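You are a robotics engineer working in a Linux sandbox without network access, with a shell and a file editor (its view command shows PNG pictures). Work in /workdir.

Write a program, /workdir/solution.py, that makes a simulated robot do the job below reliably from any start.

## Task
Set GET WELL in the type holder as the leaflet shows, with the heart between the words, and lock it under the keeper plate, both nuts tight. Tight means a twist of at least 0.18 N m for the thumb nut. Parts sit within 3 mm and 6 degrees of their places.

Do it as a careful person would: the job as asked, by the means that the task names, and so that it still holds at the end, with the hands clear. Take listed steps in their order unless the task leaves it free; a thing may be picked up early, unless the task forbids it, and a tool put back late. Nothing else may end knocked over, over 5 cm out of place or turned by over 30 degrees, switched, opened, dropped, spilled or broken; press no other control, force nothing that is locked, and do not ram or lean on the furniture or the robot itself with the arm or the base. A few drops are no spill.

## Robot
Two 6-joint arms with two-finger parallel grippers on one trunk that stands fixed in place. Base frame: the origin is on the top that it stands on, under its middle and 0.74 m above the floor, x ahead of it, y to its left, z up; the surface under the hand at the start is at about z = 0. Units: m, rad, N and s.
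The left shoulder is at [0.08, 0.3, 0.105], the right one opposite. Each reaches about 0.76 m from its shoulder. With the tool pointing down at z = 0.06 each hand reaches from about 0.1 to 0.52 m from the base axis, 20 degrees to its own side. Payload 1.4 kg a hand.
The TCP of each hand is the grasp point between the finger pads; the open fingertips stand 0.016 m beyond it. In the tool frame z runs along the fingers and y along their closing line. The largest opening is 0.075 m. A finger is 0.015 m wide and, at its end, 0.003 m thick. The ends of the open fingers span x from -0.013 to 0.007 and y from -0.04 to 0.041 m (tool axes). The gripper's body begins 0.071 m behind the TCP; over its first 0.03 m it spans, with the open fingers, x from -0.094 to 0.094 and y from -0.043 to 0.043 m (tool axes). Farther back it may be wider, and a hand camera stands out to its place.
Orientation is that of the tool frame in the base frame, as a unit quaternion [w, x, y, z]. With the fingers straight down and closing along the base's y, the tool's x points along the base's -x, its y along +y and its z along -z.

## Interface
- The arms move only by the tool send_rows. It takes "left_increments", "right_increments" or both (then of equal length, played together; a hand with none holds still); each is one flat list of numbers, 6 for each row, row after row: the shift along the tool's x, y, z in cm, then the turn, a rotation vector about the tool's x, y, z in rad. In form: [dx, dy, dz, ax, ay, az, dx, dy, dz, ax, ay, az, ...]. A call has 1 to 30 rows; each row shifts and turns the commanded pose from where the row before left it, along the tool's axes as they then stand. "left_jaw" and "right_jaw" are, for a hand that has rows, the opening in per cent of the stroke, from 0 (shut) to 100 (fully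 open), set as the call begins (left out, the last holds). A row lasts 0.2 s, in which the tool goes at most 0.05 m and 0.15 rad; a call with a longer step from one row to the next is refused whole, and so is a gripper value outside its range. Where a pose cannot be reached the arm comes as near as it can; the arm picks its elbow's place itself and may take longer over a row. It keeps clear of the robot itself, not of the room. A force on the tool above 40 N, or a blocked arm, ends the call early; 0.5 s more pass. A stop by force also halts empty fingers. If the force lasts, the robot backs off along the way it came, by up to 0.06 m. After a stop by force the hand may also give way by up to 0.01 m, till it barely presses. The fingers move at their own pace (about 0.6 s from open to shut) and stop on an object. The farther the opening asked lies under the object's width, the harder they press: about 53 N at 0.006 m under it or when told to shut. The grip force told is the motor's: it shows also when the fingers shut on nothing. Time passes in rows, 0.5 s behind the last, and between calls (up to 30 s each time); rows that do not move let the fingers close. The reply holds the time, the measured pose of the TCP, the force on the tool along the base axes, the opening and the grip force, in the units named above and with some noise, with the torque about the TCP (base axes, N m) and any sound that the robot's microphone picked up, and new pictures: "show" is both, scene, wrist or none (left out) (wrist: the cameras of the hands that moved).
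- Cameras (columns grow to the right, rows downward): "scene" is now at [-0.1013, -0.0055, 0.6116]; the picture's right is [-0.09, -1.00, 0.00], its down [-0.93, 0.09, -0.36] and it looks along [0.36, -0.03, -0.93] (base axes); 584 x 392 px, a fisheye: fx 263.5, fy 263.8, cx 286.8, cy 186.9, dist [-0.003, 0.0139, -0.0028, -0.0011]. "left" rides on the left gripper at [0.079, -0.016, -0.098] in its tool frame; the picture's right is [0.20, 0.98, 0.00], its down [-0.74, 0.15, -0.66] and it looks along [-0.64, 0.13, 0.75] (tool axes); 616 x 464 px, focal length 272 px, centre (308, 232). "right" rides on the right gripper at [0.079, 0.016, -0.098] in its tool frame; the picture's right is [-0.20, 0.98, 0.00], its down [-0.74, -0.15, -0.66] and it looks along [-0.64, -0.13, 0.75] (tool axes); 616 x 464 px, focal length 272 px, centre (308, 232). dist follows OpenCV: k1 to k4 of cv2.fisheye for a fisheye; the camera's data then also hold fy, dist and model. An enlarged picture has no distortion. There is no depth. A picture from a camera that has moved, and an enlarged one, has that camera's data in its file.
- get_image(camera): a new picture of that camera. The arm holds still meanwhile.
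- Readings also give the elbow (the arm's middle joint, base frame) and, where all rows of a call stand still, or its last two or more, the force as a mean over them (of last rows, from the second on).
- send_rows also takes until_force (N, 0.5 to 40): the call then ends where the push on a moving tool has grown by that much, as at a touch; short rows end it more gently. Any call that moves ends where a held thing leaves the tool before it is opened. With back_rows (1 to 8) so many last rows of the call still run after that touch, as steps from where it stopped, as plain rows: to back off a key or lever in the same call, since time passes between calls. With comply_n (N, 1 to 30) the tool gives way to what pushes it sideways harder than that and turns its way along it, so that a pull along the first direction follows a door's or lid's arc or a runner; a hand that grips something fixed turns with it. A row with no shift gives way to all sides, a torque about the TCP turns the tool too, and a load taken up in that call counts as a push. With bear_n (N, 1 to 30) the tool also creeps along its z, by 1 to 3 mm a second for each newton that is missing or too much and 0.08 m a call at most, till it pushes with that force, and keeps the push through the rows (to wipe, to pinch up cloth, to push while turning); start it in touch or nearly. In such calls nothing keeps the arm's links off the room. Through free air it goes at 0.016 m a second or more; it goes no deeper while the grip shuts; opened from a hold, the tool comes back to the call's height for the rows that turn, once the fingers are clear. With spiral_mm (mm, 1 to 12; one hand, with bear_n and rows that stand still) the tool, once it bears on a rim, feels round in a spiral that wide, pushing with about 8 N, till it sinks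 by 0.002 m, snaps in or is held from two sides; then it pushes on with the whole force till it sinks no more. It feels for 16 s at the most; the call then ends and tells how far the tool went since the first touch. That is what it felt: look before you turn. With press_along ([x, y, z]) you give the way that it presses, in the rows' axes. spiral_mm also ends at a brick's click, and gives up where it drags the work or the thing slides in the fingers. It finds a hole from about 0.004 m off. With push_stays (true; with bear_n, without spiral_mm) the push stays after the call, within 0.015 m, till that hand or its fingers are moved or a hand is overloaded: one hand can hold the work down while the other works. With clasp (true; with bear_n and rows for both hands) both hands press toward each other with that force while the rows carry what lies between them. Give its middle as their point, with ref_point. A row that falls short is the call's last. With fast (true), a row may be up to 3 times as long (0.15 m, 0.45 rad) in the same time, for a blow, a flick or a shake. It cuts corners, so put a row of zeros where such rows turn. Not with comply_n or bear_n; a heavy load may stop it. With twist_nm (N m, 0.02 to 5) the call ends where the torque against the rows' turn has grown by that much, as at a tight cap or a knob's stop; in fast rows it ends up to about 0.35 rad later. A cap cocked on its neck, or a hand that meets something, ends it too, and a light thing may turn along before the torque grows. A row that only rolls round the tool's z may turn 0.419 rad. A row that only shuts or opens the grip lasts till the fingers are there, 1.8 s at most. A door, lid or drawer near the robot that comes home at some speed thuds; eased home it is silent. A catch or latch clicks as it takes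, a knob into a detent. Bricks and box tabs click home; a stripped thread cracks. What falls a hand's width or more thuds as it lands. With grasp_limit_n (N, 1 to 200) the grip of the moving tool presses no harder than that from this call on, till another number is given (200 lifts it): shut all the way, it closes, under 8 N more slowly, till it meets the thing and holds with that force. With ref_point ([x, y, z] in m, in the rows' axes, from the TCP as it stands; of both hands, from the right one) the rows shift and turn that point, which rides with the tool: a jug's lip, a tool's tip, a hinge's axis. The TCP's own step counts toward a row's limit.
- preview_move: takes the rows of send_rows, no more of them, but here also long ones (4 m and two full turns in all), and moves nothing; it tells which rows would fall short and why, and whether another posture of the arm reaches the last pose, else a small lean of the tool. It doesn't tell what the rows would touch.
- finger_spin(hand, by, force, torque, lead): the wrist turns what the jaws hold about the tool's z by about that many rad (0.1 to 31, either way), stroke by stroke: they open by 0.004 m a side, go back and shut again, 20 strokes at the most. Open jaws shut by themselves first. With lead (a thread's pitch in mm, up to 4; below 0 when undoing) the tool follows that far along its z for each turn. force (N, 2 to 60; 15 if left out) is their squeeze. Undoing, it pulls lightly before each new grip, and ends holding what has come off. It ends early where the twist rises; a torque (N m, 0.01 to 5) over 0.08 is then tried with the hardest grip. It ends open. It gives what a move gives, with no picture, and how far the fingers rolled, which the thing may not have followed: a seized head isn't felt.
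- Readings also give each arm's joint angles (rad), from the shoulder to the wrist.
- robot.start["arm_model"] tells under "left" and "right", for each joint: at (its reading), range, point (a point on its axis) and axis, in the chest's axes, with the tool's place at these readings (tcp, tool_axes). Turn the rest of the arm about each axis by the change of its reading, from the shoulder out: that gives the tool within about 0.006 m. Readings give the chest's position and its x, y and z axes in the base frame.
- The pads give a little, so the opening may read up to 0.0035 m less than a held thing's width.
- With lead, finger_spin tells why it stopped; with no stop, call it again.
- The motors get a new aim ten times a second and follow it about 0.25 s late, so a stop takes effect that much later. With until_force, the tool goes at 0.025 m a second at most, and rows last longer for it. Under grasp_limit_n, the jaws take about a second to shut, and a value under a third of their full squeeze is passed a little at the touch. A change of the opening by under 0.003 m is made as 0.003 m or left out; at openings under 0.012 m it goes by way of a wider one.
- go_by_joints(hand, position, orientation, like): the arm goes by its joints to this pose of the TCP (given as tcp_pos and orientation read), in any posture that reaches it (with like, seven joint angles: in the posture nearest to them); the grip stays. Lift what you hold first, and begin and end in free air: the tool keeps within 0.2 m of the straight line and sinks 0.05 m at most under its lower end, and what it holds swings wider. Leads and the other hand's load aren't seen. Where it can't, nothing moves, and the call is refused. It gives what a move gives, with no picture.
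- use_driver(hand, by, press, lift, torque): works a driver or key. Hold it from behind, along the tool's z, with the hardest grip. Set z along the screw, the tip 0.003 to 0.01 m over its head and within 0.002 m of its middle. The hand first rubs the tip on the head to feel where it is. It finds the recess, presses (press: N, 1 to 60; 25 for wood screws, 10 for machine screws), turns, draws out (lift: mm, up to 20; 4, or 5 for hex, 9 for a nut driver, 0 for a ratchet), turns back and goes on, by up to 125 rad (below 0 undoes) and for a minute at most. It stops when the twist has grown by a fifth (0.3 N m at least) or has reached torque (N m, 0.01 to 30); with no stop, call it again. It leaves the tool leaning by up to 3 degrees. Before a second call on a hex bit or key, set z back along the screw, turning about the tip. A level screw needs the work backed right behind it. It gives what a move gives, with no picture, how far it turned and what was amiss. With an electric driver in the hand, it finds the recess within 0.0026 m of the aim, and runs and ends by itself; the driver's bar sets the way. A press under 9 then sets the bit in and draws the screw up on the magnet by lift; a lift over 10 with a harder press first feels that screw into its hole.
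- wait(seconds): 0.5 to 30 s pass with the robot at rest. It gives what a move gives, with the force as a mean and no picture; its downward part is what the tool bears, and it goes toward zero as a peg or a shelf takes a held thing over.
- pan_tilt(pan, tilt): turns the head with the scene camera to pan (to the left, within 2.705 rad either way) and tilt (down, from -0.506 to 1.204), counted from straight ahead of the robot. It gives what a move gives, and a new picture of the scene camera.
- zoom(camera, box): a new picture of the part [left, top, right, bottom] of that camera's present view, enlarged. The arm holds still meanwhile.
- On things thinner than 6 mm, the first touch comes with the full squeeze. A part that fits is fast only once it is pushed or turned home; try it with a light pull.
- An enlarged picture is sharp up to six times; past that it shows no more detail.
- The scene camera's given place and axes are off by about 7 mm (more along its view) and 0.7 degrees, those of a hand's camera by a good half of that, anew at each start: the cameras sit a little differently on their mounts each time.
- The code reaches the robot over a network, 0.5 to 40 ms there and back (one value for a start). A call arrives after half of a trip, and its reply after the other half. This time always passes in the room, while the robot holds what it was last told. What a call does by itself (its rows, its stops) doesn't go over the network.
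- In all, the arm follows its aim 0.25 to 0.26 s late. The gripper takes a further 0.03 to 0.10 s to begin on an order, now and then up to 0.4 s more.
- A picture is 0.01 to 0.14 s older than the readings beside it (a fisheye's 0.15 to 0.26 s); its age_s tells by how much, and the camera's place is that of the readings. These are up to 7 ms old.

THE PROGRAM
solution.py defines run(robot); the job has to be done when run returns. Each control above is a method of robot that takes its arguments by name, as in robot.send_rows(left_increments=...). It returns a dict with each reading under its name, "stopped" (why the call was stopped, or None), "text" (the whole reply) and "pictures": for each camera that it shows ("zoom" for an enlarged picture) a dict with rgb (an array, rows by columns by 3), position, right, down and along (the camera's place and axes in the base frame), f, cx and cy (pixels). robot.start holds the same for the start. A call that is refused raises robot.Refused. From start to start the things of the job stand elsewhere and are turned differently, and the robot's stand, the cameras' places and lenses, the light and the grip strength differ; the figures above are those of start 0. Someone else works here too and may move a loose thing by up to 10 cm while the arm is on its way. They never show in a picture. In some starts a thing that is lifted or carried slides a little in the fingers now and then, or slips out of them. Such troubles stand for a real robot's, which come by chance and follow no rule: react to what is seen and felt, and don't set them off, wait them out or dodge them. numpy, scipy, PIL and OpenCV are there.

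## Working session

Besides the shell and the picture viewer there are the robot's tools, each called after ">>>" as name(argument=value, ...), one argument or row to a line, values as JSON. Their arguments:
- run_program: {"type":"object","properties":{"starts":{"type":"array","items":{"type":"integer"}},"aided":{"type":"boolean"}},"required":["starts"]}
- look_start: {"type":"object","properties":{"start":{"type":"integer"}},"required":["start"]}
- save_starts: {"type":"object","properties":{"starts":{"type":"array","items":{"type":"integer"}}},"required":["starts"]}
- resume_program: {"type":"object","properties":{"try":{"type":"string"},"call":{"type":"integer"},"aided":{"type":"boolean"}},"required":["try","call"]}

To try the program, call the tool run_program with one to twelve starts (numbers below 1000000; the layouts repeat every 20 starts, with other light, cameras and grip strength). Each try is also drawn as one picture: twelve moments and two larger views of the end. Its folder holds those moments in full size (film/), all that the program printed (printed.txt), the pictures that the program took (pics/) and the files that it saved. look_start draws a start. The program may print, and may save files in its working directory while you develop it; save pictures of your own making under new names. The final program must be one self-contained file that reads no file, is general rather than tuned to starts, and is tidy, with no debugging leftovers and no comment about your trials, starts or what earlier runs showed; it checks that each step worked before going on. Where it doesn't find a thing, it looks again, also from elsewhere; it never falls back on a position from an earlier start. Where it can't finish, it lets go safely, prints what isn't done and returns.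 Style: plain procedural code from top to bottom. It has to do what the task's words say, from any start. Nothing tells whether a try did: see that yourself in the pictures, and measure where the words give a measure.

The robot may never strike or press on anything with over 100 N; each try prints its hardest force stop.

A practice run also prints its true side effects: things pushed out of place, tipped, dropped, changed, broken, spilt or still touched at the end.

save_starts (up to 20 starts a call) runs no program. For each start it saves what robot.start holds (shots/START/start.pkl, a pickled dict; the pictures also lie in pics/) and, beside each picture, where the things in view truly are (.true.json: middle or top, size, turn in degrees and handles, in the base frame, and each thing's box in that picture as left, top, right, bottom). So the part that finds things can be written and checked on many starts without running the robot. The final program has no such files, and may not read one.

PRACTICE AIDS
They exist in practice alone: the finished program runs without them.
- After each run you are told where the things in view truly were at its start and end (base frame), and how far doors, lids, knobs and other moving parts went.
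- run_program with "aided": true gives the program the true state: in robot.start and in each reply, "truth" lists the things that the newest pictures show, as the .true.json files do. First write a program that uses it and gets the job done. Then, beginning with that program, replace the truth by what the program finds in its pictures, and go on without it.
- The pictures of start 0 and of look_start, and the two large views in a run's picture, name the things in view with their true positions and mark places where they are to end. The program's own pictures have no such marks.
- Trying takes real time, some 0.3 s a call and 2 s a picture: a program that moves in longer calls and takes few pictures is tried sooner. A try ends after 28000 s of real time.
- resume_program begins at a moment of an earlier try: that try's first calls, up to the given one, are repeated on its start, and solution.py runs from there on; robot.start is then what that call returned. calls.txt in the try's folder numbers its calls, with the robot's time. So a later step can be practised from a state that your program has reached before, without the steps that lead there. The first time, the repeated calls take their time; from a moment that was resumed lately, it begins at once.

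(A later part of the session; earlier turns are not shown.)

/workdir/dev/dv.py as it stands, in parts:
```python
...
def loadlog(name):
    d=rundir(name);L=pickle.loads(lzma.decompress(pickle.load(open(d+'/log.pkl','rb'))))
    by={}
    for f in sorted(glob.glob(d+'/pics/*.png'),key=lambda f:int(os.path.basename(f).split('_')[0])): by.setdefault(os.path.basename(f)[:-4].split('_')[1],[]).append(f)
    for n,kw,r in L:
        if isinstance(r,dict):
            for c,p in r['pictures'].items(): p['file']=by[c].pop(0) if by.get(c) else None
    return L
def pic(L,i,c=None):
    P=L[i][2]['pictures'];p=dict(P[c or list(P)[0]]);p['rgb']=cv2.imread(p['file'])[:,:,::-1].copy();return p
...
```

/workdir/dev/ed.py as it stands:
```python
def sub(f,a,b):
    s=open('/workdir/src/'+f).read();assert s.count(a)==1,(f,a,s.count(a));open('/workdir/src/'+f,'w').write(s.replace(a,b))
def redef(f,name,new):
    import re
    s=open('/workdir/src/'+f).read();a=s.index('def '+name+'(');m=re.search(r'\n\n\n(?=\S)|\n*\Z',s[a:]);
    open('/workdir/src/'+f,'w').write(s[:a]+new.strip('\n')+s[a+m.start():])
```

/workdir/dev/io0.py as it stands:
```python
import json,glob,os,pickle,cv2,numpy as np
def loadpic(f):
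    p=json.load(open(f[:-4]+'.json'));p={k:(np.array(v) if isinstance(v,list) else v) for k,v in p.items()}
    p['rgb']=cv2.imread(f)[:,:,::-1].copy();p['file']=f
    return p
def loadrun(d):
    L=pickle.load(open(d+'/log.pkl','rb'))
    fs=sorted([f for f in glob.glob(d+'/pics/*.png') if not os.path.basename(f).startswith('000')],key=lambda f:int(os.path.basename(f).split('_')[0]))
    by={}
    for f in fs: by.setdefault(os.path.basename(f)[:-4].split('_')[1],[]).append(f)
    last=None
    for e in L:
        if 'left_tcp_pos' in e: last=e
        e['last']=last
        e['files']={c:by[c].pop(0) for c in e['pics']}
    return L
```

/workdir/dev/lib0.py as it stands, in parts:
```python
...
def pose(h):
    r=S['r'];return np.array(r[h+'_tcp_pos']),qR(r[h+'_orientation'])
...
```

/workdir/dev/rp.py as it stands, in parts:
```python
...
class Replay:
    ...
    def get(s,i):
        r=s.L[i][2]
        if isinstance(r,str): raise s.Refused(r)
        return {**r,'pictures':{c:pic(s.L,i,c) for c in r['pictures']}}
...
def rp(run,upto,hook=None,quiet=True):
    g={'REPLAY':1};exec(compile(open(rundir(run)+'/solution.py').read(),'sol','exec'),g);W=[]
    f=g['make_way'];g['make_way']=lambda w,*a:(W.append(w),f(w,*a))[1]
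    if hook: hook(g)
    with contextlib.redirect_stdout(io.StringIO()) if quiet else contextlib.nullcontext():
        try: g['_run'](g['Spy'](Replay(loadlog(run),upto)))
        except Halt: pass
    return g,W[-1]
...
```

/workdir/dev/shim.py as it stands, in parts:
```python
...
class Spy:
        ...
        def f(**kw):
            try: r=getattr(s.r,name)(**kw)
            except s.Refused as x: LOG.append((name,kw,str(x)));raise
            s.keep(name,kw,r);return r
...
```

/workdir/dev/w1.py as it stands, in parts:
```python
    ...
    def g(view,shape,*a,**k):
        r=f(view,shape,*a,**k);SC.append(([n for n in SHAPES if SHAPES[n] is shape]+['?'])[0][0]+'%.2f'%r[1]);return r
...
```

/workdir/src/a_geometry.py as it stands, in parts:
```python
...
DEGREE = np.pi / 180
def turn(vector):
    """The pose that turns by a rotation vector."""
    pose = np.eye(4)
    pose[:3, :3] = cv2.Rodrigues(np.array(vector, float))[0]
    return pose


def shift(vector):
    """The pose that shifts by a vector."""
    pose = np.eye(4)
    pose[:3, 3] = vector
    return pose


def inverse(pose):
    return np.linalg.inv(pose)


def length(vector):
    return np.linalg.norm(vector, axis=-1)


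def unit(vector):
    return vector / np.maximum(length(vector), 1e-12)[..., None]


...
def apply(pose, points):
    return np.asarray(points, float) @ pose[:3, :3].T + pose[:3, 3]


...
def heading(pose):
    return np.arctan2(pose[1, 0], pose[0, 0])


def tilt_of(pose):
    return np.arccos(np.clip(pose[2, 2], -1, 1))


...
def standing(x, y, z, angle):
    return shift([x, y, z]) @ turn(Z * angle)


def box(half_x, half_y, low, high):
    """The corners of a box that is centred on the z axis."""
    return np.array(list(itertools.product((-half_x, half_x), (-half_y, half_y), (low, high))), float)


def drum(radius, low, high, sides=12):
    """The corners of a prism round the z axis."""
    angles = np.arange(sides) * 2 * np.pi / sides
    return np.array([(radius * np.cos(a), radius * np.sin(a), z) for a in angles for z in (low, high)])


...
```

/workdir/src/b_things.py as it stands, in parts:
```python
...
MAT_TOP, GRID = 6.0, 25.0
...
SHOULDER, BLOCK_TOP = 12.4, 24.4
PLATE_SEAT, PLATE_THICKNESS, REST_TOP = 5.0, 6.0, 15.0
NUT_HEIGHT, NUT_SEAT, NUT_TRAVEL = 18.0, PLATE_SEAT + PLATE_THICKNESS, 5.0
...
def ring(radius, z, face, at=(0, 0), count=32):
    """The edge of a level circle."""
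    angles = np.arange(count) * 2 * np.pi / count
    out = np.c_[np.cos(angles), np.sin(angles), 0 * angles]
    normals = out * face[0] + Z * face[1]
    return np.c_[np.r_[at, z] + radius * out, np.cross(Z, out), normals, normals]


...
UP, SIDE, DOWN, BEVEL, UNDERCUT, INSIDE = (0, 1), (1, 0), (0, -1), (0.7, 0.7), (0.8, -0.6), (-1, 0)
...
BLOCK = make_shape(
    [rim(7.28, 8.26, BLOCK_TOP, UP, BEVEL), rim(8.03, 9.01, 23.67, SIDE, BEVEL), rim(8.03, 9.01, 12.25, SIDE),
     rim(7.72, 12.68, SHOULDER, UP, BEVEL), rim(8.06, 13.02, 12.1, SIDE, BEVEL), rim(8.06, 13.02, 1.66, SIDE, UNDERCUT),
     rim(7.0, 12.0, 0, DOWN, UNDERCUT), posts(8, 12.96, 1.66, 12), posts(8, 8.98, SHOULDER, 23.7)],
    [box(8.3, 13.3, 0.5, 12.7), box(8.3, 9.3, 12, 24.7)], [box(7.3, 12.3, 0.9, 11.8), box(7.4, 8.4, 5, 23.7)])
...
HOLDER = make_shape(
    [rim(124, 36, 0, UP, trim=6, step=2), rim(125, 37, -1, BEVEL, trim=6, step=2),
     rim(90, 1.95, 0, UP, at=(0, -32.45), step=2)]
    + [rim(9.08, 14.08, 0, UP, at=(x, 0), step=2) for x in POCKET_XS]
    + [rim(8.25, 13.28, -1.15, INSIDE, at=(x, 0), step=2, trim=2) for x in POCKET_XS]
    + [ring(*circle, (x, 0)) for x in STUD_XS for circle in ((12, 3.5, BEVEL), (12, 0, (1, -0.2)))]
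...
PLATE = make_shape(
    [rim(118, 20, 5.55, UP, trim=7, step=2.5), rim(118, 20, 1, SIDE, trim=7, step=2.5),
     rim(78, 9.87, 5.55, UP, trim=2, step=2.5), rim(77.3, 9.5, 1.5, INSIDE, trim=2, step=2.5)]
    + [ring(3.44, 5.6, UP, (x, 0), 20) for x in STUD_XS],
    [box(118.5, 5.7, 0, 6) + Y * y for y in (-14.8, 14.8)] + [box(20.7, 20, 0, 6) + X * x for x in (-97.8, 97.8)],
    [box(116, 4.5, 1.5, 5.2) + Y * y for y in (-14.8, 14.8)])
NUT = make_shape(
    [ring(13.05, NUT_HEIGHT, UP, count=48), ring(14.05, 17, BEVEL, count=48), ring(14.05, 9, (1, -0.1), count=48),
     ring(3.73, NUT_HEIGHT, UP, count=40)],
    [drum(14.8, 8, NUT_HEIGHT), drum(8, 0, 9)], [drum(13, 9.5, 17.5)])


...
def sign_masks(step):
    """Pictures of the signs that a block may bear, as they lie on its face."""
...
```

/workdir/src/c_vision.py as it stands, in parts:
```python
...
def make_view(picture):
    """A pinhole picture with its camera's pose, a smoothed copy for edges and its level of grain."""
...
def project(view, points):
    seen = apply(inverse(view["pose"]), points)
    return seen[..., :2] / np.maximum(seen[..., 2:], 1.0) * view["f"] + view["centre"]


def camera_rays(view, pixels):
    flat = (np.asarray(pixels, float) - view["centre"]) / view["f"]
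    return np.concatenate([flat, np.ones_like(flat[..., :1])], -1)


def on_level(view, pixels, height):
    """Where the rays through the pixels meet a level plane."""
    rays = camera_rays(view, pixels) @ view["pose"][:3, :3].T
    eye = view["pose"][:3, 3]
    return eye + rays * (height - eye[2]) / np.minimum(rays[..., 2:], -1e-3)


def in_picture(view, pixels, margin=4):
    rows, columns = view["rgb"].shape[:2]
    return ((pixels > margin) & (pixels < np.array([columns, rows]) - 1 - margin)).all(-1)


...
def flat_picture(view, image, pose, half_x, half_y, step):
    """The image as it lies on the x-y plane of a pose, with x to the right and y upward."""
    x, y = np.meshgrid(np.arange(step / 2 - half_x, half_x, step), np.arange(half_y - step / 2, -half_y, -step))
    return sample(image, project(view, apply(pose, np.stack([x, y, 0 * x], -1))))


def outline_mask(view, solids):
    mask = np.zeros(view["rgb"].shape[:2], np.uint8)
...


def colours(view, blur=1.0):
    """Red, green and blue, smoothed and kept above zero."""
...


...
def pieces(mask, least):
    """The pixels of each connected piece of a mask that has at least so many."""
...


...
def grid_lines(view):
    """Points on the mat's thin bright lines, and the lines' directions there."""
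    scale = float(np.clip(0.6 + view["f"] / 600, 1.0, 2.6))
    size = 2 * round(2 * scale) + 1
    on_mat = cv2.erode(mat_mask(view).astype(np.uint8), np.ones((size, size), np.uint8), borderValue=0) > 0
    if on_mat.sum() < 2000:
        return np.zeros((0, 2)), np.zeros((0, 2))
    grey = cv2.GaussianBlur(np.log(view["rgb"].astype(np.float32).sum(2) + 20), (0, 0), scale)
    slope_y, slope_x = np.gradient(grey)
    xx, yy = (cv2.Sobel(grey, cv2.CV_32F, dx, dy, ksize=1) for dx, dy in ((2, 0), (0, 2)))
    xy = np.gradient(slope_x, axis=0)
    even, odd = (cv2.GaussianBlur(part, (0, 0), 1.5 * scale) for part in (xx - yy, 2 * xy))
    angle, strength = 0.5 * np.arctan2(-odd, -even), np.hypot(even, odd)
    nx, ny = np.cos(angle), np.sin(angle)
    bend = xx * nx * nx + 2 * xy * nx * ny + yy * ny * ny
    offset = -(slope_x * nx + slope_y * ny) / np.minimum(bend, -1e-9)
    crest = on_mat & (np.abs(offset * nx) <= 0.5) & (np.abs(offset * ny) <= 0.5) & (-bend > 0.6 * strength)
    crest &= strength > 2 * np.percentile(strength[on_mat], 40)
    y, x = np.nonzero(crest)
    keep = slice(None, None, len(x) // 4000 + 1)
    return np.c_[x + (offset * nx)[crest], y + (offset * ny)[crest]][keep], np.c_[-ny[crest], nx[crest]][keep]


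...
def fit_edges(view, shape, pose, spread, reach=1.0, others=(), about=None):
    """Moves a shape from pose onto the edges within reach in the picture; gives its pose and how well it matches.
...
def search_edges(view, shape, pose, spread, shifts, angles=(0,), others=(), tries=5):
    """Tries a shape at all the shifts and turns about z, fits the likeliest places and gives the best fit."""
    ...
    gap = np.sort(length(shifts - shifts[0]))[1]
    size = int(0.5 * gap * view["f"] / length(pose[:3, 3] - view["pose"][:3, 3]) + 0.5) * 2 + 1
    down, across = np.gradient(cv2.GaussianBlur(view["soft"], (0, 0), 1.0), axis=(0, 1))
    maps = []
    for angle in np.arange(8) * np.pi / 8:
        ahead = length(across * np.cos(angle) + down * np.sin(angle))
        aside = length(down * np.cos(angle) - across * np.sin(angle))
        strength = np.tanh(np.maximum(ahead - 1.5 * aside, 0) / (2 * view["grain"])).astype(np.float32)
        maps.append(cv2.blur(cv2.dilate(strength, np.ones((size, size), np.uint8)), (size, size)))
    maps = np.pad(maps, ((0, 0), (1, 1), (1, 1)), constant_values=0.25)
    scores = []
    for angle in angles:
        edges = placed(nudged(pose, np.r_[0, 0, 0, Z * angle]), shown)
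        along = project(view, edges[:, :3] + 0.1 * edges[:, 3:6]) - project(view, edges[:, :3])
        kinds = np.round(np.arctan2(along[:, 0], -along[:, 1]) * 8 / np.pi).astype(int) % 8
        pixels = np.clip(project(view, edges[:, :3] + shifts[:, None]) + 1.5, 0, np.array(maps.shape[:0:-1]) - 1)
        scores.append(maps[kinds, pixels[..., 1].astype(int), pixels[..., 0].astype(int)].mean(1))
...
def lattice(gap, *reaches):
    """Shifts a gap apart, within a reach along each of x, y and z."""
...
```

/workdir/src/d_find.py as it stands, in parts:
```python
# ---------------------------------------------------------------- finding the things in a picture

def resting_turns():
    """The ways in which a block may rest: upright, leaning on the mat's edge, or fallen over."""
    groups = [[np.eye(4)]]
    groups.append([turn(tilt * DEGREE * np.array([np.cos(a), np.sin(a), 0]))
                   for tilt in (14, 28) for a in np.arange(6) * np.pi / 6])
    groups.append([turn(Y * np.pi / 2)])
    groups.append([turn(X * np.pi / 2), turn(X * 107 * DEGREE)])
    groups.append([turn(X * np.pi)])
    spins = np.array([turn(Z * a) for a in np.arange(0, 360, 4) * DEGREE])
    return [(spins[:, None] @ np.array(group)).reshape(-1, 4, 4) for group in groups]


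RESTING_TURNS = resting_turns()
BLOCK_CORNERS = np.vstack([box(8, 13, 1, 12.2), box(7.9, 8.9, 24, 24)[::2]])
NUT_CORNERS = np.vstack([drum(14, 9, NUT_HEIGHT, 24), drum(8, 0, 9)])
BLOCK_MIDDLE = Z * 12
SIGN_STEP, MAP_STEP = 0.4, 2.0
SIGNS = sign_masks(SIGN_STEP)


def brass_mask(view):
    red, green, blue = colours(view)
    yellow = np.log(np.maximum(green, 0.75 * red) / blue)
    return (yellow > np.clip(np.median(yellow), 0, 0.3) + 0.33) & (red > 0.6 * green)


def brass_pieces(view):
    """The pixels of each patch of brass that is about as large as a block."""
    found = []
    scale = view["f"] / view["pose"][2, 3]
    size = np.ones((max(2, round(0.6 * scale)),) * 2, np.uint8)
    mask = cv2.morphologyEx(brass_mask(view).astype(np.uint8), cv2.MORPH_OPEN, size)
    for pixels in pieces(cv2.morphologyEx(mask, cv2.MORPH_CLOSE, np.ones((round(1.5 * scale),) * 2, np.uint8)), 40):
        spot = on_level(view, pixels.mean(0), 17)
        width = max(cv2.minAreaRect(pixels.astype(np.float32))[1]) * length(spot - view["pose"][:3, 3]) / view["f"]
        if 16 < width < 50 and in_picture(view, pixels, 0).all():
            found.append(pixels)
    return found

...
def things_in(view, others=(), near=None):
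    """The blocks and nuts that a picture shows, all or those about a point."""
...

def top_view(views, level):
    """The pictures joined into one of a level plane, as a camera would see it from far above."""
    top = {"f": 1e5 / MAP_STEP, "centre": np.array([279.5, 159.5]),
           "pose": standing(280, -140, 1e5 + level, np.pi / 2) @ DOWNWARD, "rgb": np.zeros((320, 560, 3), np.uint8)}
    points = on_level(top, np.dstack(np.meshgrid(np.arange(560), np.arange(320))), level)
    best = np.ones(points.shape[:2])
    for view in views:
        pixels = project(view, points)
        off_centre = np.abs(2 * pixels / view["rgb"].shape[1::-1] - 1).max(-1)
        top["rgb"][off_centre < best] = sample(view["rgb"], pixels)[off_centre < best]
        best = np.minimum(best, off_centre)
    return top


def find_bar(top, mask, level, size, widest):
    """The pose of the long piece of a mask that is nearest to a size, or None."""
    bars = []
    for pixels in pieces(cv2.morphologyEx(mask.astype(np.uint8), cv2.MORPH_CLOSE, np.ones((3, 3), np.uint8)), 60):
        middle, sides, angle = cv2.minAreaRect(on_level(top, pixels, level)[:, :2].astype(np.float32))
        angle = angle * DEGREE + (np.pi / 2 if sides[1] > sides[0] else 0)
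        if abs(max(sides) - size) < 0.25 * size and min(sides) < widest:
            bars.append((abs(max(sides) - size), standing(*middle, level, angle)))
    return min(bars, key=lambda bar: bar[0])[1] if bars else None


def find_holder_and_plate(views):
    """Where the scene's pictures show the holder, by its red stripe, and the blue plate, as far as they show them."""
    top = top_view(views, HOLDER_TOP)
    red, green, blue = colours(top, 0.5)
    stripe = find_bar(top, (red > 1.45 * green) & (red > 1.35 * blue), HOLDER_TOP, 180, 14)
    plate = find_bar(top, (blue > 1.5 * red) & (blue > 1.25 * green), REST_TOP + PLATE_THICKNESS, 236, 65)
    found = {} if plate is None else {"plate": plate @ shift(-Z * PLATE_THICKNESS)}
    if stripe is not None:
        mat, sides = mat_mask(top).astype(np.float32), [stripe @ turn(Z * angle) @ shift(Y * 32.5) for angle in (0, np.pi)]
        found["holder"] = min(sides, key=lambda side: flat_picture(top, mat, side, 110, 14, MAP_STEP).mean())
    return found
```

View /tmp/a.png

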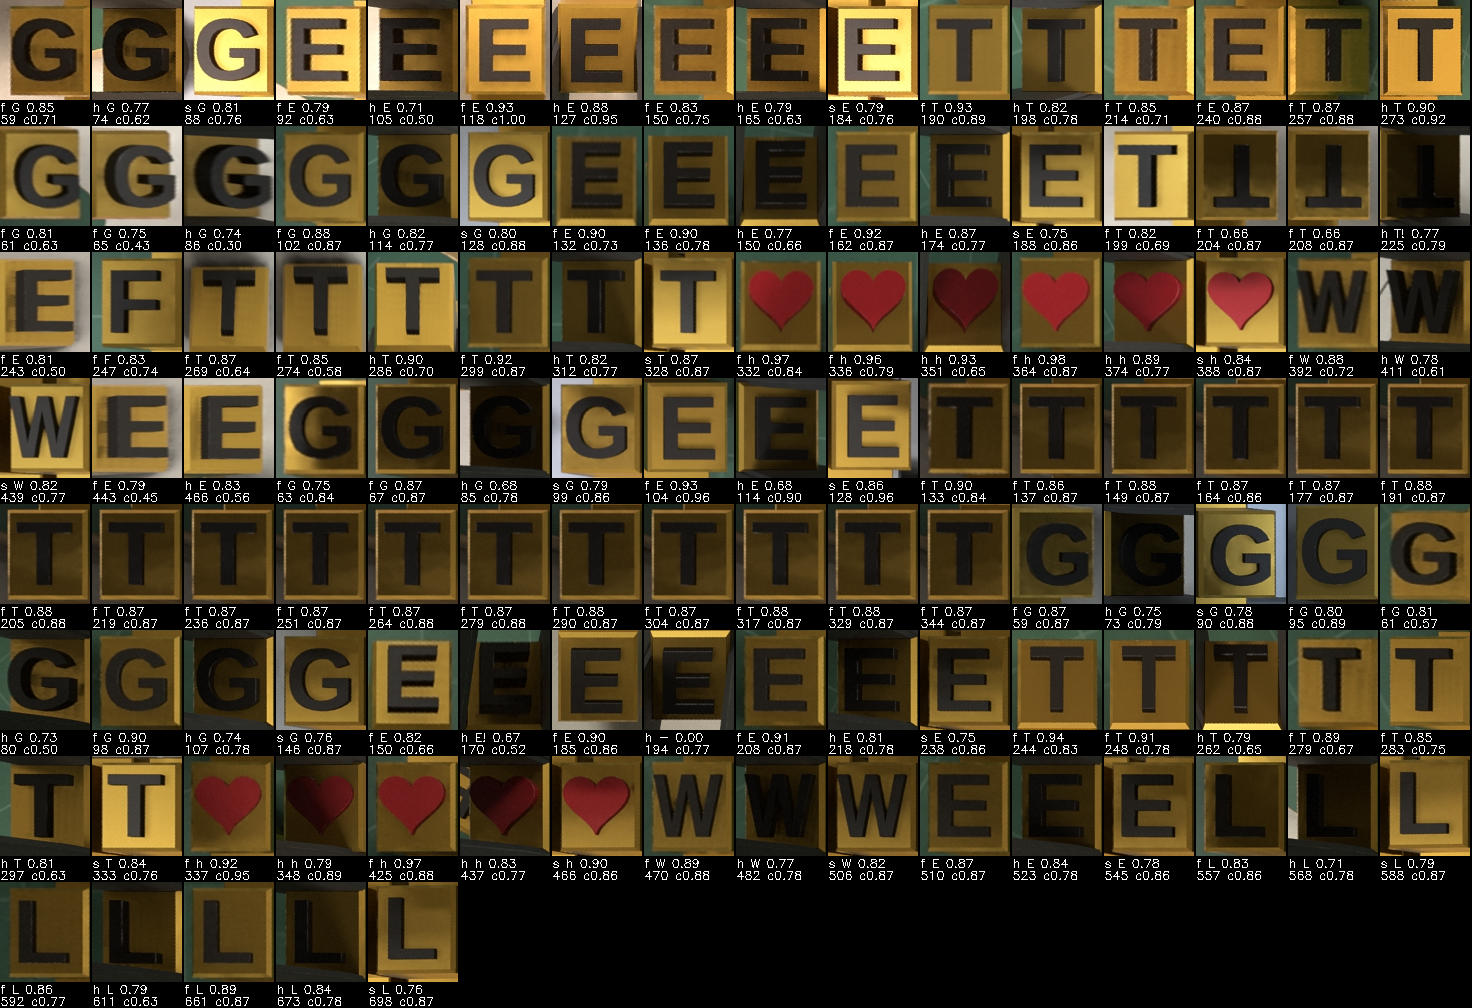

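```bash
cd /workdir/dev && cat > b8.py <<'E'
from dv import *
out=pickle.load(open('signs.pkl','rb'));Ls={};S=[]
for o in out:
    if o['run']=='018_start30' and 170<o['call']<350: continue
    L=Ls.get(o['run']) or Ls.setdefault(o['run'],loadlog(o['run']))
    v=make_view(pic(L,o['call']));v['pose']=o['view']['pose'];p=o['pose']
    if o['run']=='018_start28' and o['call'] in(204,208,225): p=p@turn(Z*np.pi)
    face=p@shift(Z*BLOCK_TOP)
    if unit(v['pose'][:3,3]-face[:3,3])@face[:3,2]>.3 and o['sign']: S.append((o['tag'],o['call'],v,p,o['sign']))
for run in ['018_start22','018_start26','018_start28','018_start30']:
    L=Ls.get(run) or loadlog(run)
    for i in range(37,50):
        if L[i][0]=='zoom' and L[i][1]['camera']=='scene':
            v=make_view(pic(L,i))
            for t in things_in(v):
                if t['sign']: S.append(('scene',i,v,t['pose'],t['sign']))
def matches(v,pose,mode,h,off):
    face=pose@shift(Z*(BLOCK_TOP+h/2));r,g,b=colours(v,.6)
    feat={'g':np.log(g),'c':np.log((g+off)/(b+off)),'m':np.log((g+off)/(b+off))+.3*np.log(g)}[mode]
    dark=-flat_picture(v,feat,face,8,9,SIGN_STEP)
    blur=max(1.0,0.9*length(face[:3,3]-v['pose'][:3,3])/v['f']/SIGN_STEP)
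    eye=apply(inverse(face),v['pose'][:3,3]);sl=eye[:2]/eye[2]*[1,-1]*h/SIGN_STEP
    res={}
    for name,mask in SIGNS.items():
        for k in(0,1):
            m=np.rot90(mask,2*k).astype('f4')
            m=np.max([cv2.warpAffine(m,np.c_[np.eye(2),s*sl],m.shape[::-1]) for s in(-.5,0,.5)],0)
            res[name,k]=cv2.matchTemplate(dark,cv2.GaussianBlur(m,(0,0),blur)[3:-3,2:-2].copy(),cv2.TM_CCOEFF_NORMED).max()
    return res
for mode,h,off in [('g',0.01,0),('g',1.2,0),('c',.01,0),('c',.8,0),('c',1.2,0),('c',1.6,0),('c',1.2,8),('m',1.2,0)]:
    print(mode,h,off,end=': ')
    for tag in('found','held','sits','scene'):
        R=[(m[s,0],m[s,0]-max(x for k,x in m.items() if k!=(s,0))) for t,c,v,p,s in S if t==tag for m in [matches(v,p,mode,h,off)]];R=np.array(R)
        print('%s m %.2f/%.2f gap %.2f/%.2f'%(tag,R[:,0].min(),np.median(R[:,0]),R[:,1].min(),np.median(R[:,1])),end=' | ')
    print()
E
python b8.py
```

```text
g 0.01 0: found m 0.59/0.87 gap -0.07/0.21 | held m 0.62/0.78 gap -0.06/0.15 | sits m 0.75/0.81 gap 0.03/0.14 | scene m 0.69/0.95 gap 0.07/0.21 | 
g 1.2 0: found m 0.62/0.90 gap -0.07/0.21 | held m 0.65/0.85 gap 0.01/0.17 | sits m 0.76/0.82 gap 0.02/0.14 | scene m 0.76/0.97 gap 0.11/0.22 | 
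c 0.01 0: found m 0.50/0.90 gap 0.05/0.27 | held m 0.19/0.82 gap -0.21/0.21 | sits m 0.72/0.90 gap 0.09/0.22 | scene m -0.18/0.72 gap -0.34/0.11 | 
c 0.8 0: found m 0.62/0.89 gap 0.09/0.25 | held m 0.44/0.83 gap 0.09/0.21 | sits m 0.68/0.87 gap 0.08/0.21 | scene m -0.27/0.72 gap -0.31/0.11 | 
c 1.2 0: found m 0.58/0.88 gap 0.08/0.25 | held m 0.41/0.82 gap 0.08/0.20 | sits m 0.63/0.87 gap 0.06/0.22 | scene m -0.31/0.70 gap -0.32/0.11 | 
c 1.6 0: found m 0.52/0.88 gap 0.07/0.22 | held m 0.33/0.80 gap 0.01/0.19 | sits m 0.59/0.84 gap 0.05/0.21 | scene m -0.34/0.71 gap -0.40/0.11 | 
c 1.2 8: found m 0.66/0.92 gap 0.10/0.24 | held m 0.58/0.86 gap 0.09/0.20 | sits m 0.71/0.92 gap 0.08/0.21 | scene m -0.24/0.76 gap -0.40/0.15 | 
m 1.2 0: found m 0.79/0.93 gap 0.11/0.26 | held m 0.78/0.89 gap 0.09/0.23 | sits m 0.82/0.93 gap 0.11/0.18 | scene m 0.08/0.86 gap -0.38/0.18 | 
```

```bash
cd /workdir/dev && python - <<'E'
s=open('b8.py').read()
s=s[:s.index("for mode,h,off in")]
s=s.replace("'m':np.log((g+off)/(b+off))+.3*np.log(g)","'m':np.log((g+off)/(b+off))+.3*np.log(g),'n':np.log(g+off)-.7*np.log(b+off),'o':np.log(g+off)-.5*np.log(b+off)")
s+='''
def both(a,b,f): return {k:f([a[k],b[k]]) for k in a}
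for nm,fn in [('n',lambda v,p:matches(v,p,'n',1.0,3)),('o',lambda v,p:matches(v,p,'o',1.0,3)),('max g,n',lambda v,p:both(matches(v,p,'g',1.0,0),matches(v,p,'n',1.0,3),max)),('mean',lambda v,p:both(matches(v,p,'g',1.0,0),matches(v,p,'n',1.0,3),np.mean)),('best',lambda v,p:max(matches(v,p,'g',1.0,0),matches(v,p,'n',1.0,3),key=lambda m:max(m.values())))]:
    print(nm,end=': ')
    for tag in('found','held','sits','scene'):
        R=[(m[s,0],m[s,0]-max(x for k,x in m.items() if k!=(s,0))) for t,c,v,p,s in S if t==tag for m in [fn(v,p)]];R=np.array(R)
        print('%s m %.2f/%.2f gap %.2f/%.2f'%(tag,R[:,0].min(),np.median(R[:,0]),R[:,1].min(),np.median(R[:,1])),end=' | ')
    print()
'''
open('b9.py','w').write(s)
E
python b9.py
```

```text
n: found m 0.83/0.94 gap 0.12/0.26 | held m 0.81/0.92 gap 0.08/0.24 | sits m 0.87/0.94 gap 0.10/0.17 | scene m 0.38/0.90 gap -0.25/0.18 | 
o: found m 0.85/0.95 gap 0.13/0.23 | held m 0.81/0.92 gap 0.07/0.21 | sits m 0.87/0.91 gap 0.09/0.17 | scene m 0.59/0.95 gap -0.03/0.20 | 
max g,n: found m 0.85/0.94 gap 0.13/0.25 | held m 0.81/0.92 gap 0.08/0.23 | sits m 0.87/0.94 gap 0.10/0.17 | scene m 0.75/0.97 gap 0.10/0.21 | 
mean: found m 0.78/0.92 gap 0.12/0.22 | held m 0.77/0.88 gap 0.05/0.18 | sits m 0.84/0.87 gap 0.08/0.16 | scene m 0.57/0.93 gap -0.03/0.20 | 
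best: found m 0.85/0.94 gap 0.13/0.26 | held m 0.81/0.92 gap 0.08/0.24 | sits m 0.87/0.94 gap 0.10/0.17 | scene m 0.75/0.97 gap 0.10/0.22 | 
```

```bash
cd /workdir/dev && cat > b10.py <<'E'
from dv import *
L=loadlog('018_start30')
for i in range(134,145):
    n,kw,r=L[i]
    if isinstance(r,dict) and n in('send_rows','preview_move'):
        t=r['text'].split('\n');print(i,n,r.get('right_tcp_pos'),r.get('right_joint angles'),[x[:330] for x in t if not x.startswith(('left','right_','time','chest','head'))])
E
python b10.py; cat a24.py
```

```text
134 preview_move None None ['every row is in reach']
135 send_rows [0.0863, 0.1392, 0.0832] [1.731, 0.695, 0.0, 1.157, 1.143, 2.122, -0.236] ["right joints allow a turn about the tool's z of: [2.269, -1.745]"]
138 send_rows [0.0924, 0.1439, 0.0687] [1.717, 0.717, 0.0, 1.182, 1.091, 2.131, -0.243] ["right joints allow a turn about the tool's z of: [2.269, -1.745]"]
139 send_rows [0.1011, 0.1482, 0.0574] [1.698, 0.724, 0.0, 1.213, 1.031, 2.126, -0.269] ["right joints allow a turn about the tool's z of: [2.443, -1.745]"]
140 send_rows [0.1011, 0.1474, 0.054] [1.698, 0.731, 0.0, 1.216, 1.03, 2.126, -0.269] ["right joints allow a turn about the tool's z of: [2.443, -1.745]"]
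142 send_rows [0.1019, 0.1478, 0.0508] [1.696, 0.731, 0.0, 1.227, 1.014, 2.126, -0.267] ["right hand out of reach, approached as far as the arm can: row 1 (row 1: the arm would meet the robot's body; short by 0.007 m and 0.035 rad)", "right joints allow a turn about the tool's z of: [0.0, -0.524]"]
143 send_rows [0.0971, 0.1421, 0.0769] [1.71, 0.731, 0.0, 1.127, 1.155, 2.138, -0.244] ["right joints allow a turn about the tool's z of: [2.269, -1.745]"]
from dv import *
import time
def fake_world(s):
    st=pickle.load(open(f'/workdir/shots/{s}/start.pkl','rb'))
    class R: start=st
    w={'robot':R,'arms':{n:make_arm(R,n) for n in ARM_BASES},'things':[]}
    for t in truth0(s):
        n=t['name'];c=1e3*np.array(t['centre']);y=(t.get('yaw') or 0)*DEGREE
        if 'block' in n: p=standing(*c[:2],c[2]-12.5,y);k='block';sg=n.split()[-2].upper() if 'letter' in n else 'heart'
        elif 'nut' in n: p=standing(*c[:2],6,y);k='nut';sg=None
        elif n=='keeper plate': p=standing(*c[:2],15,y);k='plate';sg=None
        elif 'holder' in n: p=standing(*c[:2],23,y);k='holder';sg=None
        else: continue
        if (t.get('tilt') or 0)>80: p=standing(*c[:2],8,y)@turn(Y*np.pi/2)@shift(-Z*12);sg=None
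        w['things'].append(dict(kind=k,pose=p,sign=sg,match=1,sure=True,seat=None,merit=2))
    w['holder']=loose(w,'holder')[0];pl=loose(w,'plate')[0]['pose'][:3,3]
    w['spots']=[np.array([x,y,6.]) for x in np.arange(pl[0]-235+42,520,16) for y in np.arange(pl[1]-348,pl[1]+348,16)]
    return w
if __name__=='__main__':
  clear_of_itself=lambda a,p:True
  import dv;dv.clear_of_itself=lambda a,p:True;dv.make_way=lambda w,a=None:None
  for s in range(20):
    w=fake_world(s);out=[];t0=time.time()
    for name,kind,sign,seat in steps():
        c=candidates(w,kind,sign,seat)
        if not c: continue
        t=c[0];o=str(sign or kind)+':'
        try:
            for k in range(4):
                arm,g=choose_grip(w,t,seat);st=any(g is x for x in SETTING_GRIPS[kind]);o+='%s%d/%d'%(arm['name'][0],g['width'],lean_of(t['pose']@g['tool'])/DEGREE)
                if st: break
                arm['load']=t;t.update(held=inverse(g['tool']),width=g['width']);p=choose_spot(w,arm,seat);arm['load']=None;t['pose']=settled(p);t['sign']=sign;o+='>(%d,%d)'%tuple(p[:2,3])
        except RuntimeError as e: o+=' FAIL '+str(e)
        o+=' T'+setting_grips(w,kind,seat)[0][1]['name'][0] if kind=='nut' else '';t['seat']=seat;t['pose']=w['holder']['pose']@seat;out.append(o)
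    print(s,' '.join(out),'%.0fs'%(time.time()-t0))
```

```bash
cd /workdir && cp -r src dev/src_018 && cd dev && cat > e5.py <<'E'
from ed import *
# ---- things
sub('b_things.py','''     ring(3.73, NUT_HEIGHT, UP, count=40)],
    [drum(14.8, 8, NUT_HEIGHT), drum(8, 0, 9)], [drum(13, 9.5, 17.5)])
''','''     ring(3.73, NUT_HEIGHT, UP, count=40),
     ring(14.05, 9, DOWN, count=48), ring(8, 9, DOWN), ring(8, 0, DOWN), ring(3.73, 0, DOWN, count=24)],
    [drum(14.8, 8, NUT_HEIGHT), drum(8, 0, 9)], [drum(13, 9.5, 17.5), drum(7.3, 0.5, 10)])

SHAPES = {"block": BLOCK, "nut": NUT, "plate": PLATE, "holder": HOLDER}
MIDDLES = {"block": Z * 12, "nut": Z * 12, "plate": Z * 3, "holder": Z * 0}
CORNERS = {"block": np.vstack([box(8, 13, 1, 12.2), box(7.9, 8.9, 24, 24)[::2]]),
           "nut": np.vstack([drum(14, 9, NUT_HEIGHT, 24), drum(8, 0, 9)]),
           "plate": np.vstack([box(half, 20, 0, PLATE_THICKNESS) for half in (13, 39, 65, 91, 118)])}


def middle_of(thing):
    return apply(thing["pose"], MIDDLES[thing["kind"]])


def solids_of(things):
    return [apply(thing["pose"], corners) for thing in things for corners in SHAPES[thing["kind"]]["solids"]]
''')
# ---- vision
redef('c_vision.py','mat_mask','''
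def hues(view, blur=1.5):
    """How green and how warm each pixel is, whatever its brightness."""
    red, green, blue = np.log(colours(view, blur))
    return green - (red + blue) / 2, red - blue


def mat_mask(view):
    greenness, warmth = hues(view)
    return (greenness > 0.1) & (warmth > -0.55) & (warmth < 0.33)


def square(size):
    return np.ones((max(2, round(size)),) * 2, np.uint8)
''')
sub('c_vision.py','''    size = 2 * round(2 * scale) + 1
    on_mat = cv2.erode(mat_mask(view).astype(np.uint8), np.ones((size, size), np.uint8), borderValue=0) > 0
''','''    on_mat = cv2.erode(mat_mask(view).astype(np.uint8), square(2 * round(2 * scale) + 1), borderValue=0) > 0
''')
sub('c_vision.py','cv2.dilate(strength, np.ones((size, size), np.uint8))','cv2.dilate(strength, np.ones((size, size), np.uint8))')
s=open('/workdir/src/d_find.py').read();tail=s[s.index('def top_view('):]
head='''# ---------------------------------------------------------------- finding the things in a picture

def tilted(angles, axes=1, spin=4):
    """Turns that tilt a thing by the angles (in degrees) about so many of its level axes, at every heading."""
    ways = [np.array([np.sin(a), np.cos(a), 0]) for a in np.arange(axes) * np.pi / axes]
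    tilts = np.array([turn(way * angle * DEGREE) for angle in angles for way in ways])
    return (np.array([turn(Z * a) for a in np.arange(0, 360, spin) * DEGREE])[:, None] @ tilts).reshape(-1, 4, 4)


# How a thing may rest, the commonest way first: the turns, how many to try, how far the tilt may differ, and a bonus.
RESTING = {
    "block": [(tilted([0]), 2, 0.015, 0.06), (tilted([14, 28], 6), 5, 0.15, 0), (tilted([90]), 2, 0.04, 0.03),
              (tilted([90, 107]) @ turn(Z * np.pi / 2), 2, 0.08, 0.02), (tilted([180]), 2, 0.03, 0.03),
              (tilted(range(42, 170, 14), 12, 8), 8, 0.2, 0)],
    "nut": [(tilted([0], spin=360), 1, 0.02, 0.06), (tilted([180], spin=360), 1, 0.02, 0.03),
            (tilted([56, 90]), 3, 0.05, 0.02), (tilted(range(15, 170, 15), spin=10), 5, 0.2, 0)]}
CLEAR_MERITS = {"block": 2.05, "nut": 1.75}
SIGN_STEP, MAP_STEP = 0.4, 2.0
SIGNS = sign_masks(SIGN_STEP)


def colour_masks(view, kind):
    """Masks of the pixels that may show a block's brass, or a nut's dark grey at several limits of brightness."""
    scale = view["f"] / view["pose"][2, 3]
    red, green, blue = colours(view, 1.0 if kind == "block" else 1.5)
    if kind == "block":
        yellow = np.log(np.maximum(green, 0.75 * red) / blue)
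        brass = (yellow > np.clip(np.median(yellow), 0, 0.3) + 0.33) & (red > 0.6 * green)
        brass = cv2.morphologyEx(brass.astype(np.uint8), cv2.MORPH_OPEN, square(0.6 * scale))
        return [cv2.morphologyEx(brass, cv2.MORPH_CLOSE, square(1.5 * scale)) > 0]
    greenness, warmth = hues(view)
    grey = (greenness < 0.12) & (np.abs(warmth) < 0.45)
    return [cv2.morphologyEx((grey & (green < limit)).astype(np.uint8), cv2.MORPH_OPEN, square(3 * scale + 1)) > 0
            for limit in (110, 85, 65, 48, 35)]


def widths_of(view, pixels):
    """The least and the greatest width of a patch, if it lies just above the table."""
    middle = pixels.mean(0)
    distance = length(on_level(view, middle, 17) - view["pose"][:3, 3]) * unit(camera_rays(view, middle))[2] ** 1.5
    return np.sort(cv2.minAreaRect(pixels.astype(np.float32))[1]) * distance / view["f"]


def patches(view, kind, covering):
    """The pixels of each patch that is coloured and sized like things of a kind, leaving out what the solids cover."""
    covered = cv2.dilate(outline_mask(view, covering).astype(np.uint8), square(2.5 * view["f"] / view["pose"][2, 3])) > 0
    narrowest, shortest, longest = {"block": (10, 16, 85), "nut": (14, 22, 48)}[kind]
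    found = []
    for mask in colour_masks(view, kind):
        for pixels in pieces(mask & ~covered, 40):
            width, size = widths_of(view, pixels)
            compact = len(pixels) > 0.4 * cv2.contourArea(cv2.convexHull(pixels.astype(np.int32)))
            again = any(length(pixels.mean(0) - other.mean(0)) < 0.2 * len(other) ** 0.5 and len(pixels) > 0.85 * len(other)
                        for other in found)
            if width > narrowest and shortest < size < longest and compact and not again and in_picture(view, pixels, 0).all():
                found.append(pixels)
    return found


def outline_guesses(view, kind, pixels, turns, count, highest):
    """The poses, out of the given turns and up to a height above the table, whose outlines are most like a patch."""
    ways = np.c_[np.cos(np.arange(24) * np.pi / 12), np.sin(np.arange(24) * np.pi / 12)]
    corners = (CORNERS[kind] - MIDDLES[kind]) @ turns[:, :3, :3].transpose(0, 2, 1)
    heights, middle = MAT_TOP / 2 + 1 - corners[..., 2].min(1, keepdims=True), pixels.mean(0, keepdims=True)
    outlines = ((project(view, corners + on_level(view, middle, heights)[:, None]) - middle) @ ways.T).max(1)
    outline, drops = ((pixels - middle) @ ways.T).max(0), view["pose"][2, 3] - heights
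    scales = np.clip(outline.mean() / outlines.mean(1, keepdims=True), 1, drops / (drops - highest))
    miss = outline - scales * outlines
    offsets = miss @ ways / 12
    errors = (miss - offsets @ ways.T).std(1)
    poses = turns.copy()
    poses[:, :3, 3] = on_level(view, middle + offsets, view["pose"][2, 3] - drops / scales) - turns[:, :3, :3] @ MIDDLES[kind]
    guesses = []
    for _ in range(count):
        guesses.append(poses[errors.argmin()])
        alike = (np.abs(poses[:, :3, 0] @ guesses[-1][:3, 0]) > 0.97) & (poses[:, :3, 2] @ guesses[-1][:3, 2] > 0.97)
        errors[alike] = np.inf
    return guesses


def facing(view, pose):
    """How squarely a block's face is turned to the camera, from -1 to 1."""
    return unit(view["pose"][:3, 3] - apply(pose, Z * BLOCK_TOP)) @ pose[:3, 2]


def read_sign(view, pose):
    """The sign on a block's face, how well it matches, and the block's pose turned to the sign's top."""
    if facing(view, pose) < 0.3:
        return None, 0.0, pose
    face = pose @ shift(Z * (BLOCK_TOP + 0.5))
    _, green, blue = (np.log(flat_picture(view, colour, face, 8, 9, SIGN_STEP) + 2) for colour in colours(view, 0.6))
    eye = apply(inverse(face), view["pose"][:3, 3])
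    relief, blur = eye[:2] / eye[2] * [1, -1] / SIGN_STEP, max(1.0, 0.9 * length(eye) / view["f"] / SIGN_STEP)
    matches = []
    for (name, mask), half_turns in itertools.product(SIGNS.items(), (0, 1)):
        mask = np.rot90(mask, 2 * half_turns).astype(np.float32)
        mask = np.max([cv2.warpAffine(mask, np.c_[np.eye(2), share * relief], mask.shape[::-1]) for share in (-0.5, 0, 0.5)], 0)
        pattern = cv2.GaussianBlur(mask, (0, 0), blur)[3:-3, 2:-2].copy()
        match = max(cv2.matchTemplate(ink, pattern, cv2.TM_CCOEFF_NORMED).max() for ink in (-green, 0.7 * blue - green))
        matches.append((float(match), name, half_turns))
    match, name, half_turns = max(matches)
    return (name, match, pose @ turn(Z * np.pi * half_turns)) if match > 0.72 else (None, 0.0, pose)


def fit_thing(view, kind, pose, spread, reach, others):
    """A sighting of a thing near a pose: its pose, its sign, and a merit for how well the picture bears them out."""
    pose, score = fit_edges(view, SHAPES[kind], pose, spread, reach, others)
    sign, match, pose = read_sign(view, pose) if kind == "block" and score > 0.3 else (None, 0.0, pose)
    blank = kind == "block" and sign is None and facing(view, pose) > 0.5
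    return {"kind": kind, "pose": pose, "sign": sign, "match": match, "score": score,
            "merit": score + 0.4 * match - 0.15 * blank + 0.9}


def overlap(view, pixels, corners):
    """How much of a patch and of the outline of some corners is common to both."""
    patch, outline = np.zeros(view["rgb"].shape[:2], np.uint8), outline_mask(view, [corners])
    cv2.fillConvexPoly(patch, cv2.convexHull(pixels.astype(np.int32)), 1)
    return (outline & (patch > 0)).sum() / (outline | (patch > 0)).sum()


def best_of(fits):
    return max(fits, key=lambda fit: fit["merit"])


def fit_patch(view, kind, pixels, others):
    """The block or nut that a patch shows, in whatever way it rests; from near, also on top of other things."""
    fits, near = [], view["pose"][2, 3] < 400
    for highest, (turns, count, sway, bonus) in itertools.product((0, 40) if near else (0,), RESTING[kind][:6 if near else -1]):
        for guess in outline_guesses(view, kind, pixels, turns, count, highest):
            fit = fit_thing(view, kind, guess, [4, 4, 3 + highest / 20, sway, sway, 0.15], 1.3 if kind == "block" else 2, others)
            fit["merit"] += overlap(view, pixels, apply(fit["pose"], CORNERS[kind])) - 0.9 + bonus - highest / 1000
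            fits.append(fit)
        if best_of(fits)["merit"] > CLEAR_MERITS[kind]:
            break
    return best_of(fits)


def fit_touching(view, kind, pixels, covering, others):
    """The things that a patch shows: one, or several blocks that touch, which are peeled off one by one."""
    size = widths_of(view, pixels)[1]
    whole = [fit_patch(view, kind, pixels, others)] if size < 50 else []
    if kind == "nut" or size < 30 or (whole and whole[0]["merit"] > 1.55):
        return whole
    along = pixels @ np.linalg.eigh(np.cov(pixels.T))[1][:, 1]
    along = (along - along.min()) / np.ptp(along) * size
    first = best_of([fit_patch(view, kind, end, others) for depth in (18, 25) for end in (pixels[along < depth], pixels[along > size - depth])])
    if first["merit"] < max([1.3] + [fit["merit"] for fit in whole]):
        return whole
    hull, covering = cv2.convexHull(pixels.astype(np.float32)), covering + solids_of([first])
    rests = [rest for rest in patches(view, kind, covering) if cv2.pointPolygonTest(hull, rest.mean(0), False) > 0]
    return [first] + [fit for rest in rests if len(rest) < 0.85 * len(pixels)
                      for fit in fit_touching(view, kind, rest, covering, others + solids_of([first]))]


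def things_in(view, hand=(), known=(), near=None):
    """The blocks and nuts that a picture shows besides the hand and the known things; all, or those about a point."""
    fits = []
    for kind in ("block", "nut"):
        covering = [*hand, *solids_of([thing for thing in known if thing["kind"] == kind])]
        for pixels in patches(view, kind, covering):
            if near is None or length(on_level(view, pixels, near[2]) - near).min() < 28:
                fits += fit_touching(view, kind, pixels, covering, [*hand, *solids_of(known)])
    fits = sorted((fit for fit in fits if fit["merit"] > 1.3 and -8 < middle_of(fit)[2] < 70), key=lambda fit: -fit["merit"])
    return [fit for k, fit in enumerate(fits) if all(length(middle_of(fit) - middle_of(other)) > 14 for other in fits[:k])]


def fit_plate(view, about, others):
    """The keeper plate near a pose: on its rest, on the mat, or lying across other things."""
    fits = []
    lying = [standing(*about[:2, 3], height, heading(about)) @ turn(Y * slope) for height, slope in
             ((15, 0), (6, 0), (30, 0), (42, 0), (15, 0.07), (15, -0.07), (28, 0.17), (28, -0.17), (38, 0.08), (38, -0.08))]
    for pose in [about] + lying:
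        pose, score = search_edges(view, PLATE, pose, [20, 20, 5, 0.1, 0.1, 0.05], lattice(2.5, 25, 25, 0),
                                   np.arange(-3, 4) * DEGREE, others)
        fits.append({"kind": "plate", "pose": pose, "score": score, "merit": score + 0.9})
        if score > 0.7:
            break
    return best_of(fits)


'''
open('/workdir/src/d_find.py','w').write(head+tail)
sub('d_find.py','np.ones((3, 3), np.uint8)','square(3)')
E
python e5.py && cat > b11.py <<'E'
# regression: things_in on logged hover zooms and scene zooms, old results vs new
from rp import *
import time,dv
out=[]
if not os.path.exists('found.pkl'):
  for run in ['018_start22','018_start28','018_start30','018_start26','010_start3']:
    def hook(g):
        f=g['things_in']
        def ti(view,others=(),near=None):
            r=f(view,others,near);n=len(g['LOG'])-1
            if near is None: n=[i for i in range(n-10,n+1) if 'zoom' in g['LOG'][i][2].get('pictures',{}) and np.allclose(g['camera_pose'](g['LOG'][i][2]['pictures']['zoom']),view['pose'])][-1]
            out.append(dict(run=run,call=n,pose=view['pose'],others=list(others),near=near,old=[dict(x) for x in r]));return r
        g['things_in']=ti
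    rp(run,620 if '28' in run else 150 if '30' in run else 5000,hook)
  pickle.dump(out,open('found.pkl','wb'))
out=pickle.load(open('found.pkl','rb'));Ls={};print(len(out));tt=0
def ds(t): return '%s:%s %s t%.0f m%.2f'%(t['kind'][0],t['sign'],middle_of(t).round().astype(int),tilt_of(t['pose'])/DEGREE,t['merit'])
for o in out:
    L=Ls.get(o['run']) or Ls.setdefault(o['run'],loadlog(o['run']))
    v=make_view(pic(L,o['call']));v['pose']=o['pose'];t0=time.time();new=things_in(v,o['others'],(),o['near']);dt=time.time()-t0;tt+=dt
    same=lambda a,b:a['kind']==b['kind'] and a['sign']==b['sign'] and length(middle_of(a)-middle_of(b))<(2.5 if o['near'] is not None else 6) and abs(tilt_of(a['pose'])-tilt_of(b['pose']))<.12
    lost=[ds(a) for a in o['old'] if not any(same(a,b) for b in new)];got=[ds(b) for b in new if not any(same(a,b) for a in o['old'])]
    if lost or got or dt>4: print(o['run'][-7:],o['call'],'near' if o['near'] is not None else 'scene','lost',lost,'got',got,'%.1fs'%dt)
print(tt)
E
python b11.py
```

```text
Traceback (most recent call last):
  File "/workdir/dev/b11.py", line 2, in <module>
    from rp import *
  File "/workdir/dev/rp.py", line 2, in <module>
    from dv import *
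  File "/workdir/dev/dv.py", line 2, in <module>
    for f in sorted(glob.glob('/workdir/src/[a-y]_*.py')): exec(compile(open(f).read(),f,'exec'))
                                                           ~~~~^^^^^^^^^^^^^^^^^^^^^^^^^^^^^^^^^^
  File "/workdir/src/f_survey.py", line 4, in <module>
    MIDDLES = {"block": BLOCK_MIDDLE, "nut": Z * 12, "plate": Z * 3, "holder": Z * 0}
                        ^^^^^^^^^^^^
NameError: name 'BLOCK_MIDDLE' is not defined
```

```bash
cd /workdir && wc -l src/*.py && grep -n "BLOCK_MIDDLE\|BLOCK_CORNERS\|NUT_CORNERS\|brass_pieces\|dark_pieces\|^SHAPES\|^MIDDLES\|^CORNERS" src/*.py; ls dev/e5.py dev/e6.py dev/found.pkl dev/src_018
```

```text
   94 src/a_geometry.py
  148 src/b_things.py
  259 src/c_vision.py
  218 src/d_find.py
  324 src/e_arm.py
  142 src/f_survey.py
  176 src/g_plan.py
  411 src/h_task.py
 1772 total
src/b_things.py:86:SHAPES = {"block": BLOCK, "nut": NUT, "plate": PLATE, "holder": HOLDER}
src/b_things.py:87:MIDDLES = {"block": Z * 12, "nut": Z * 12, "plate": Z * 3, "holder": Z * 0}
src/b_things.py:88:CORNERS = {"block": np.vstack([box(8, 13, 1, 12.2), box(7.9, 8.9, 24, 24)[::2]]),
src/f_survey.py:3:SHAPES = {"block": BLOCK, "nut": NUT, "plate": PLATE, "holder": HOLDER}
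src/f_survey.py:4:MIDDLES = {"block": BLOCK_MIDDLE, "nut": Z * 12, "plate": Z * 3, "holder": Z * 0}
src/f_survey.py:92:    for pixels in brass_pieces(view) + dark_pieces(view, others):
src/g_plan.py:6:CORNERS = {"block": BLOCK_CORNERS, "nut": NUT_CORNERS, "plate": box(118, 20, 0, PLATE_THICKNESS)}
dev/e5.py

dev/src_018:
a_geometry.py
b_things.py
c_vision.py
d_find.py
e_arm.py
f_survey.py
g_plan.py
h_task.pyls: cannot access 'dev/e6.py': No such file or directory
ls: cannot access 'dev/found.pkl': No such file or directory
```

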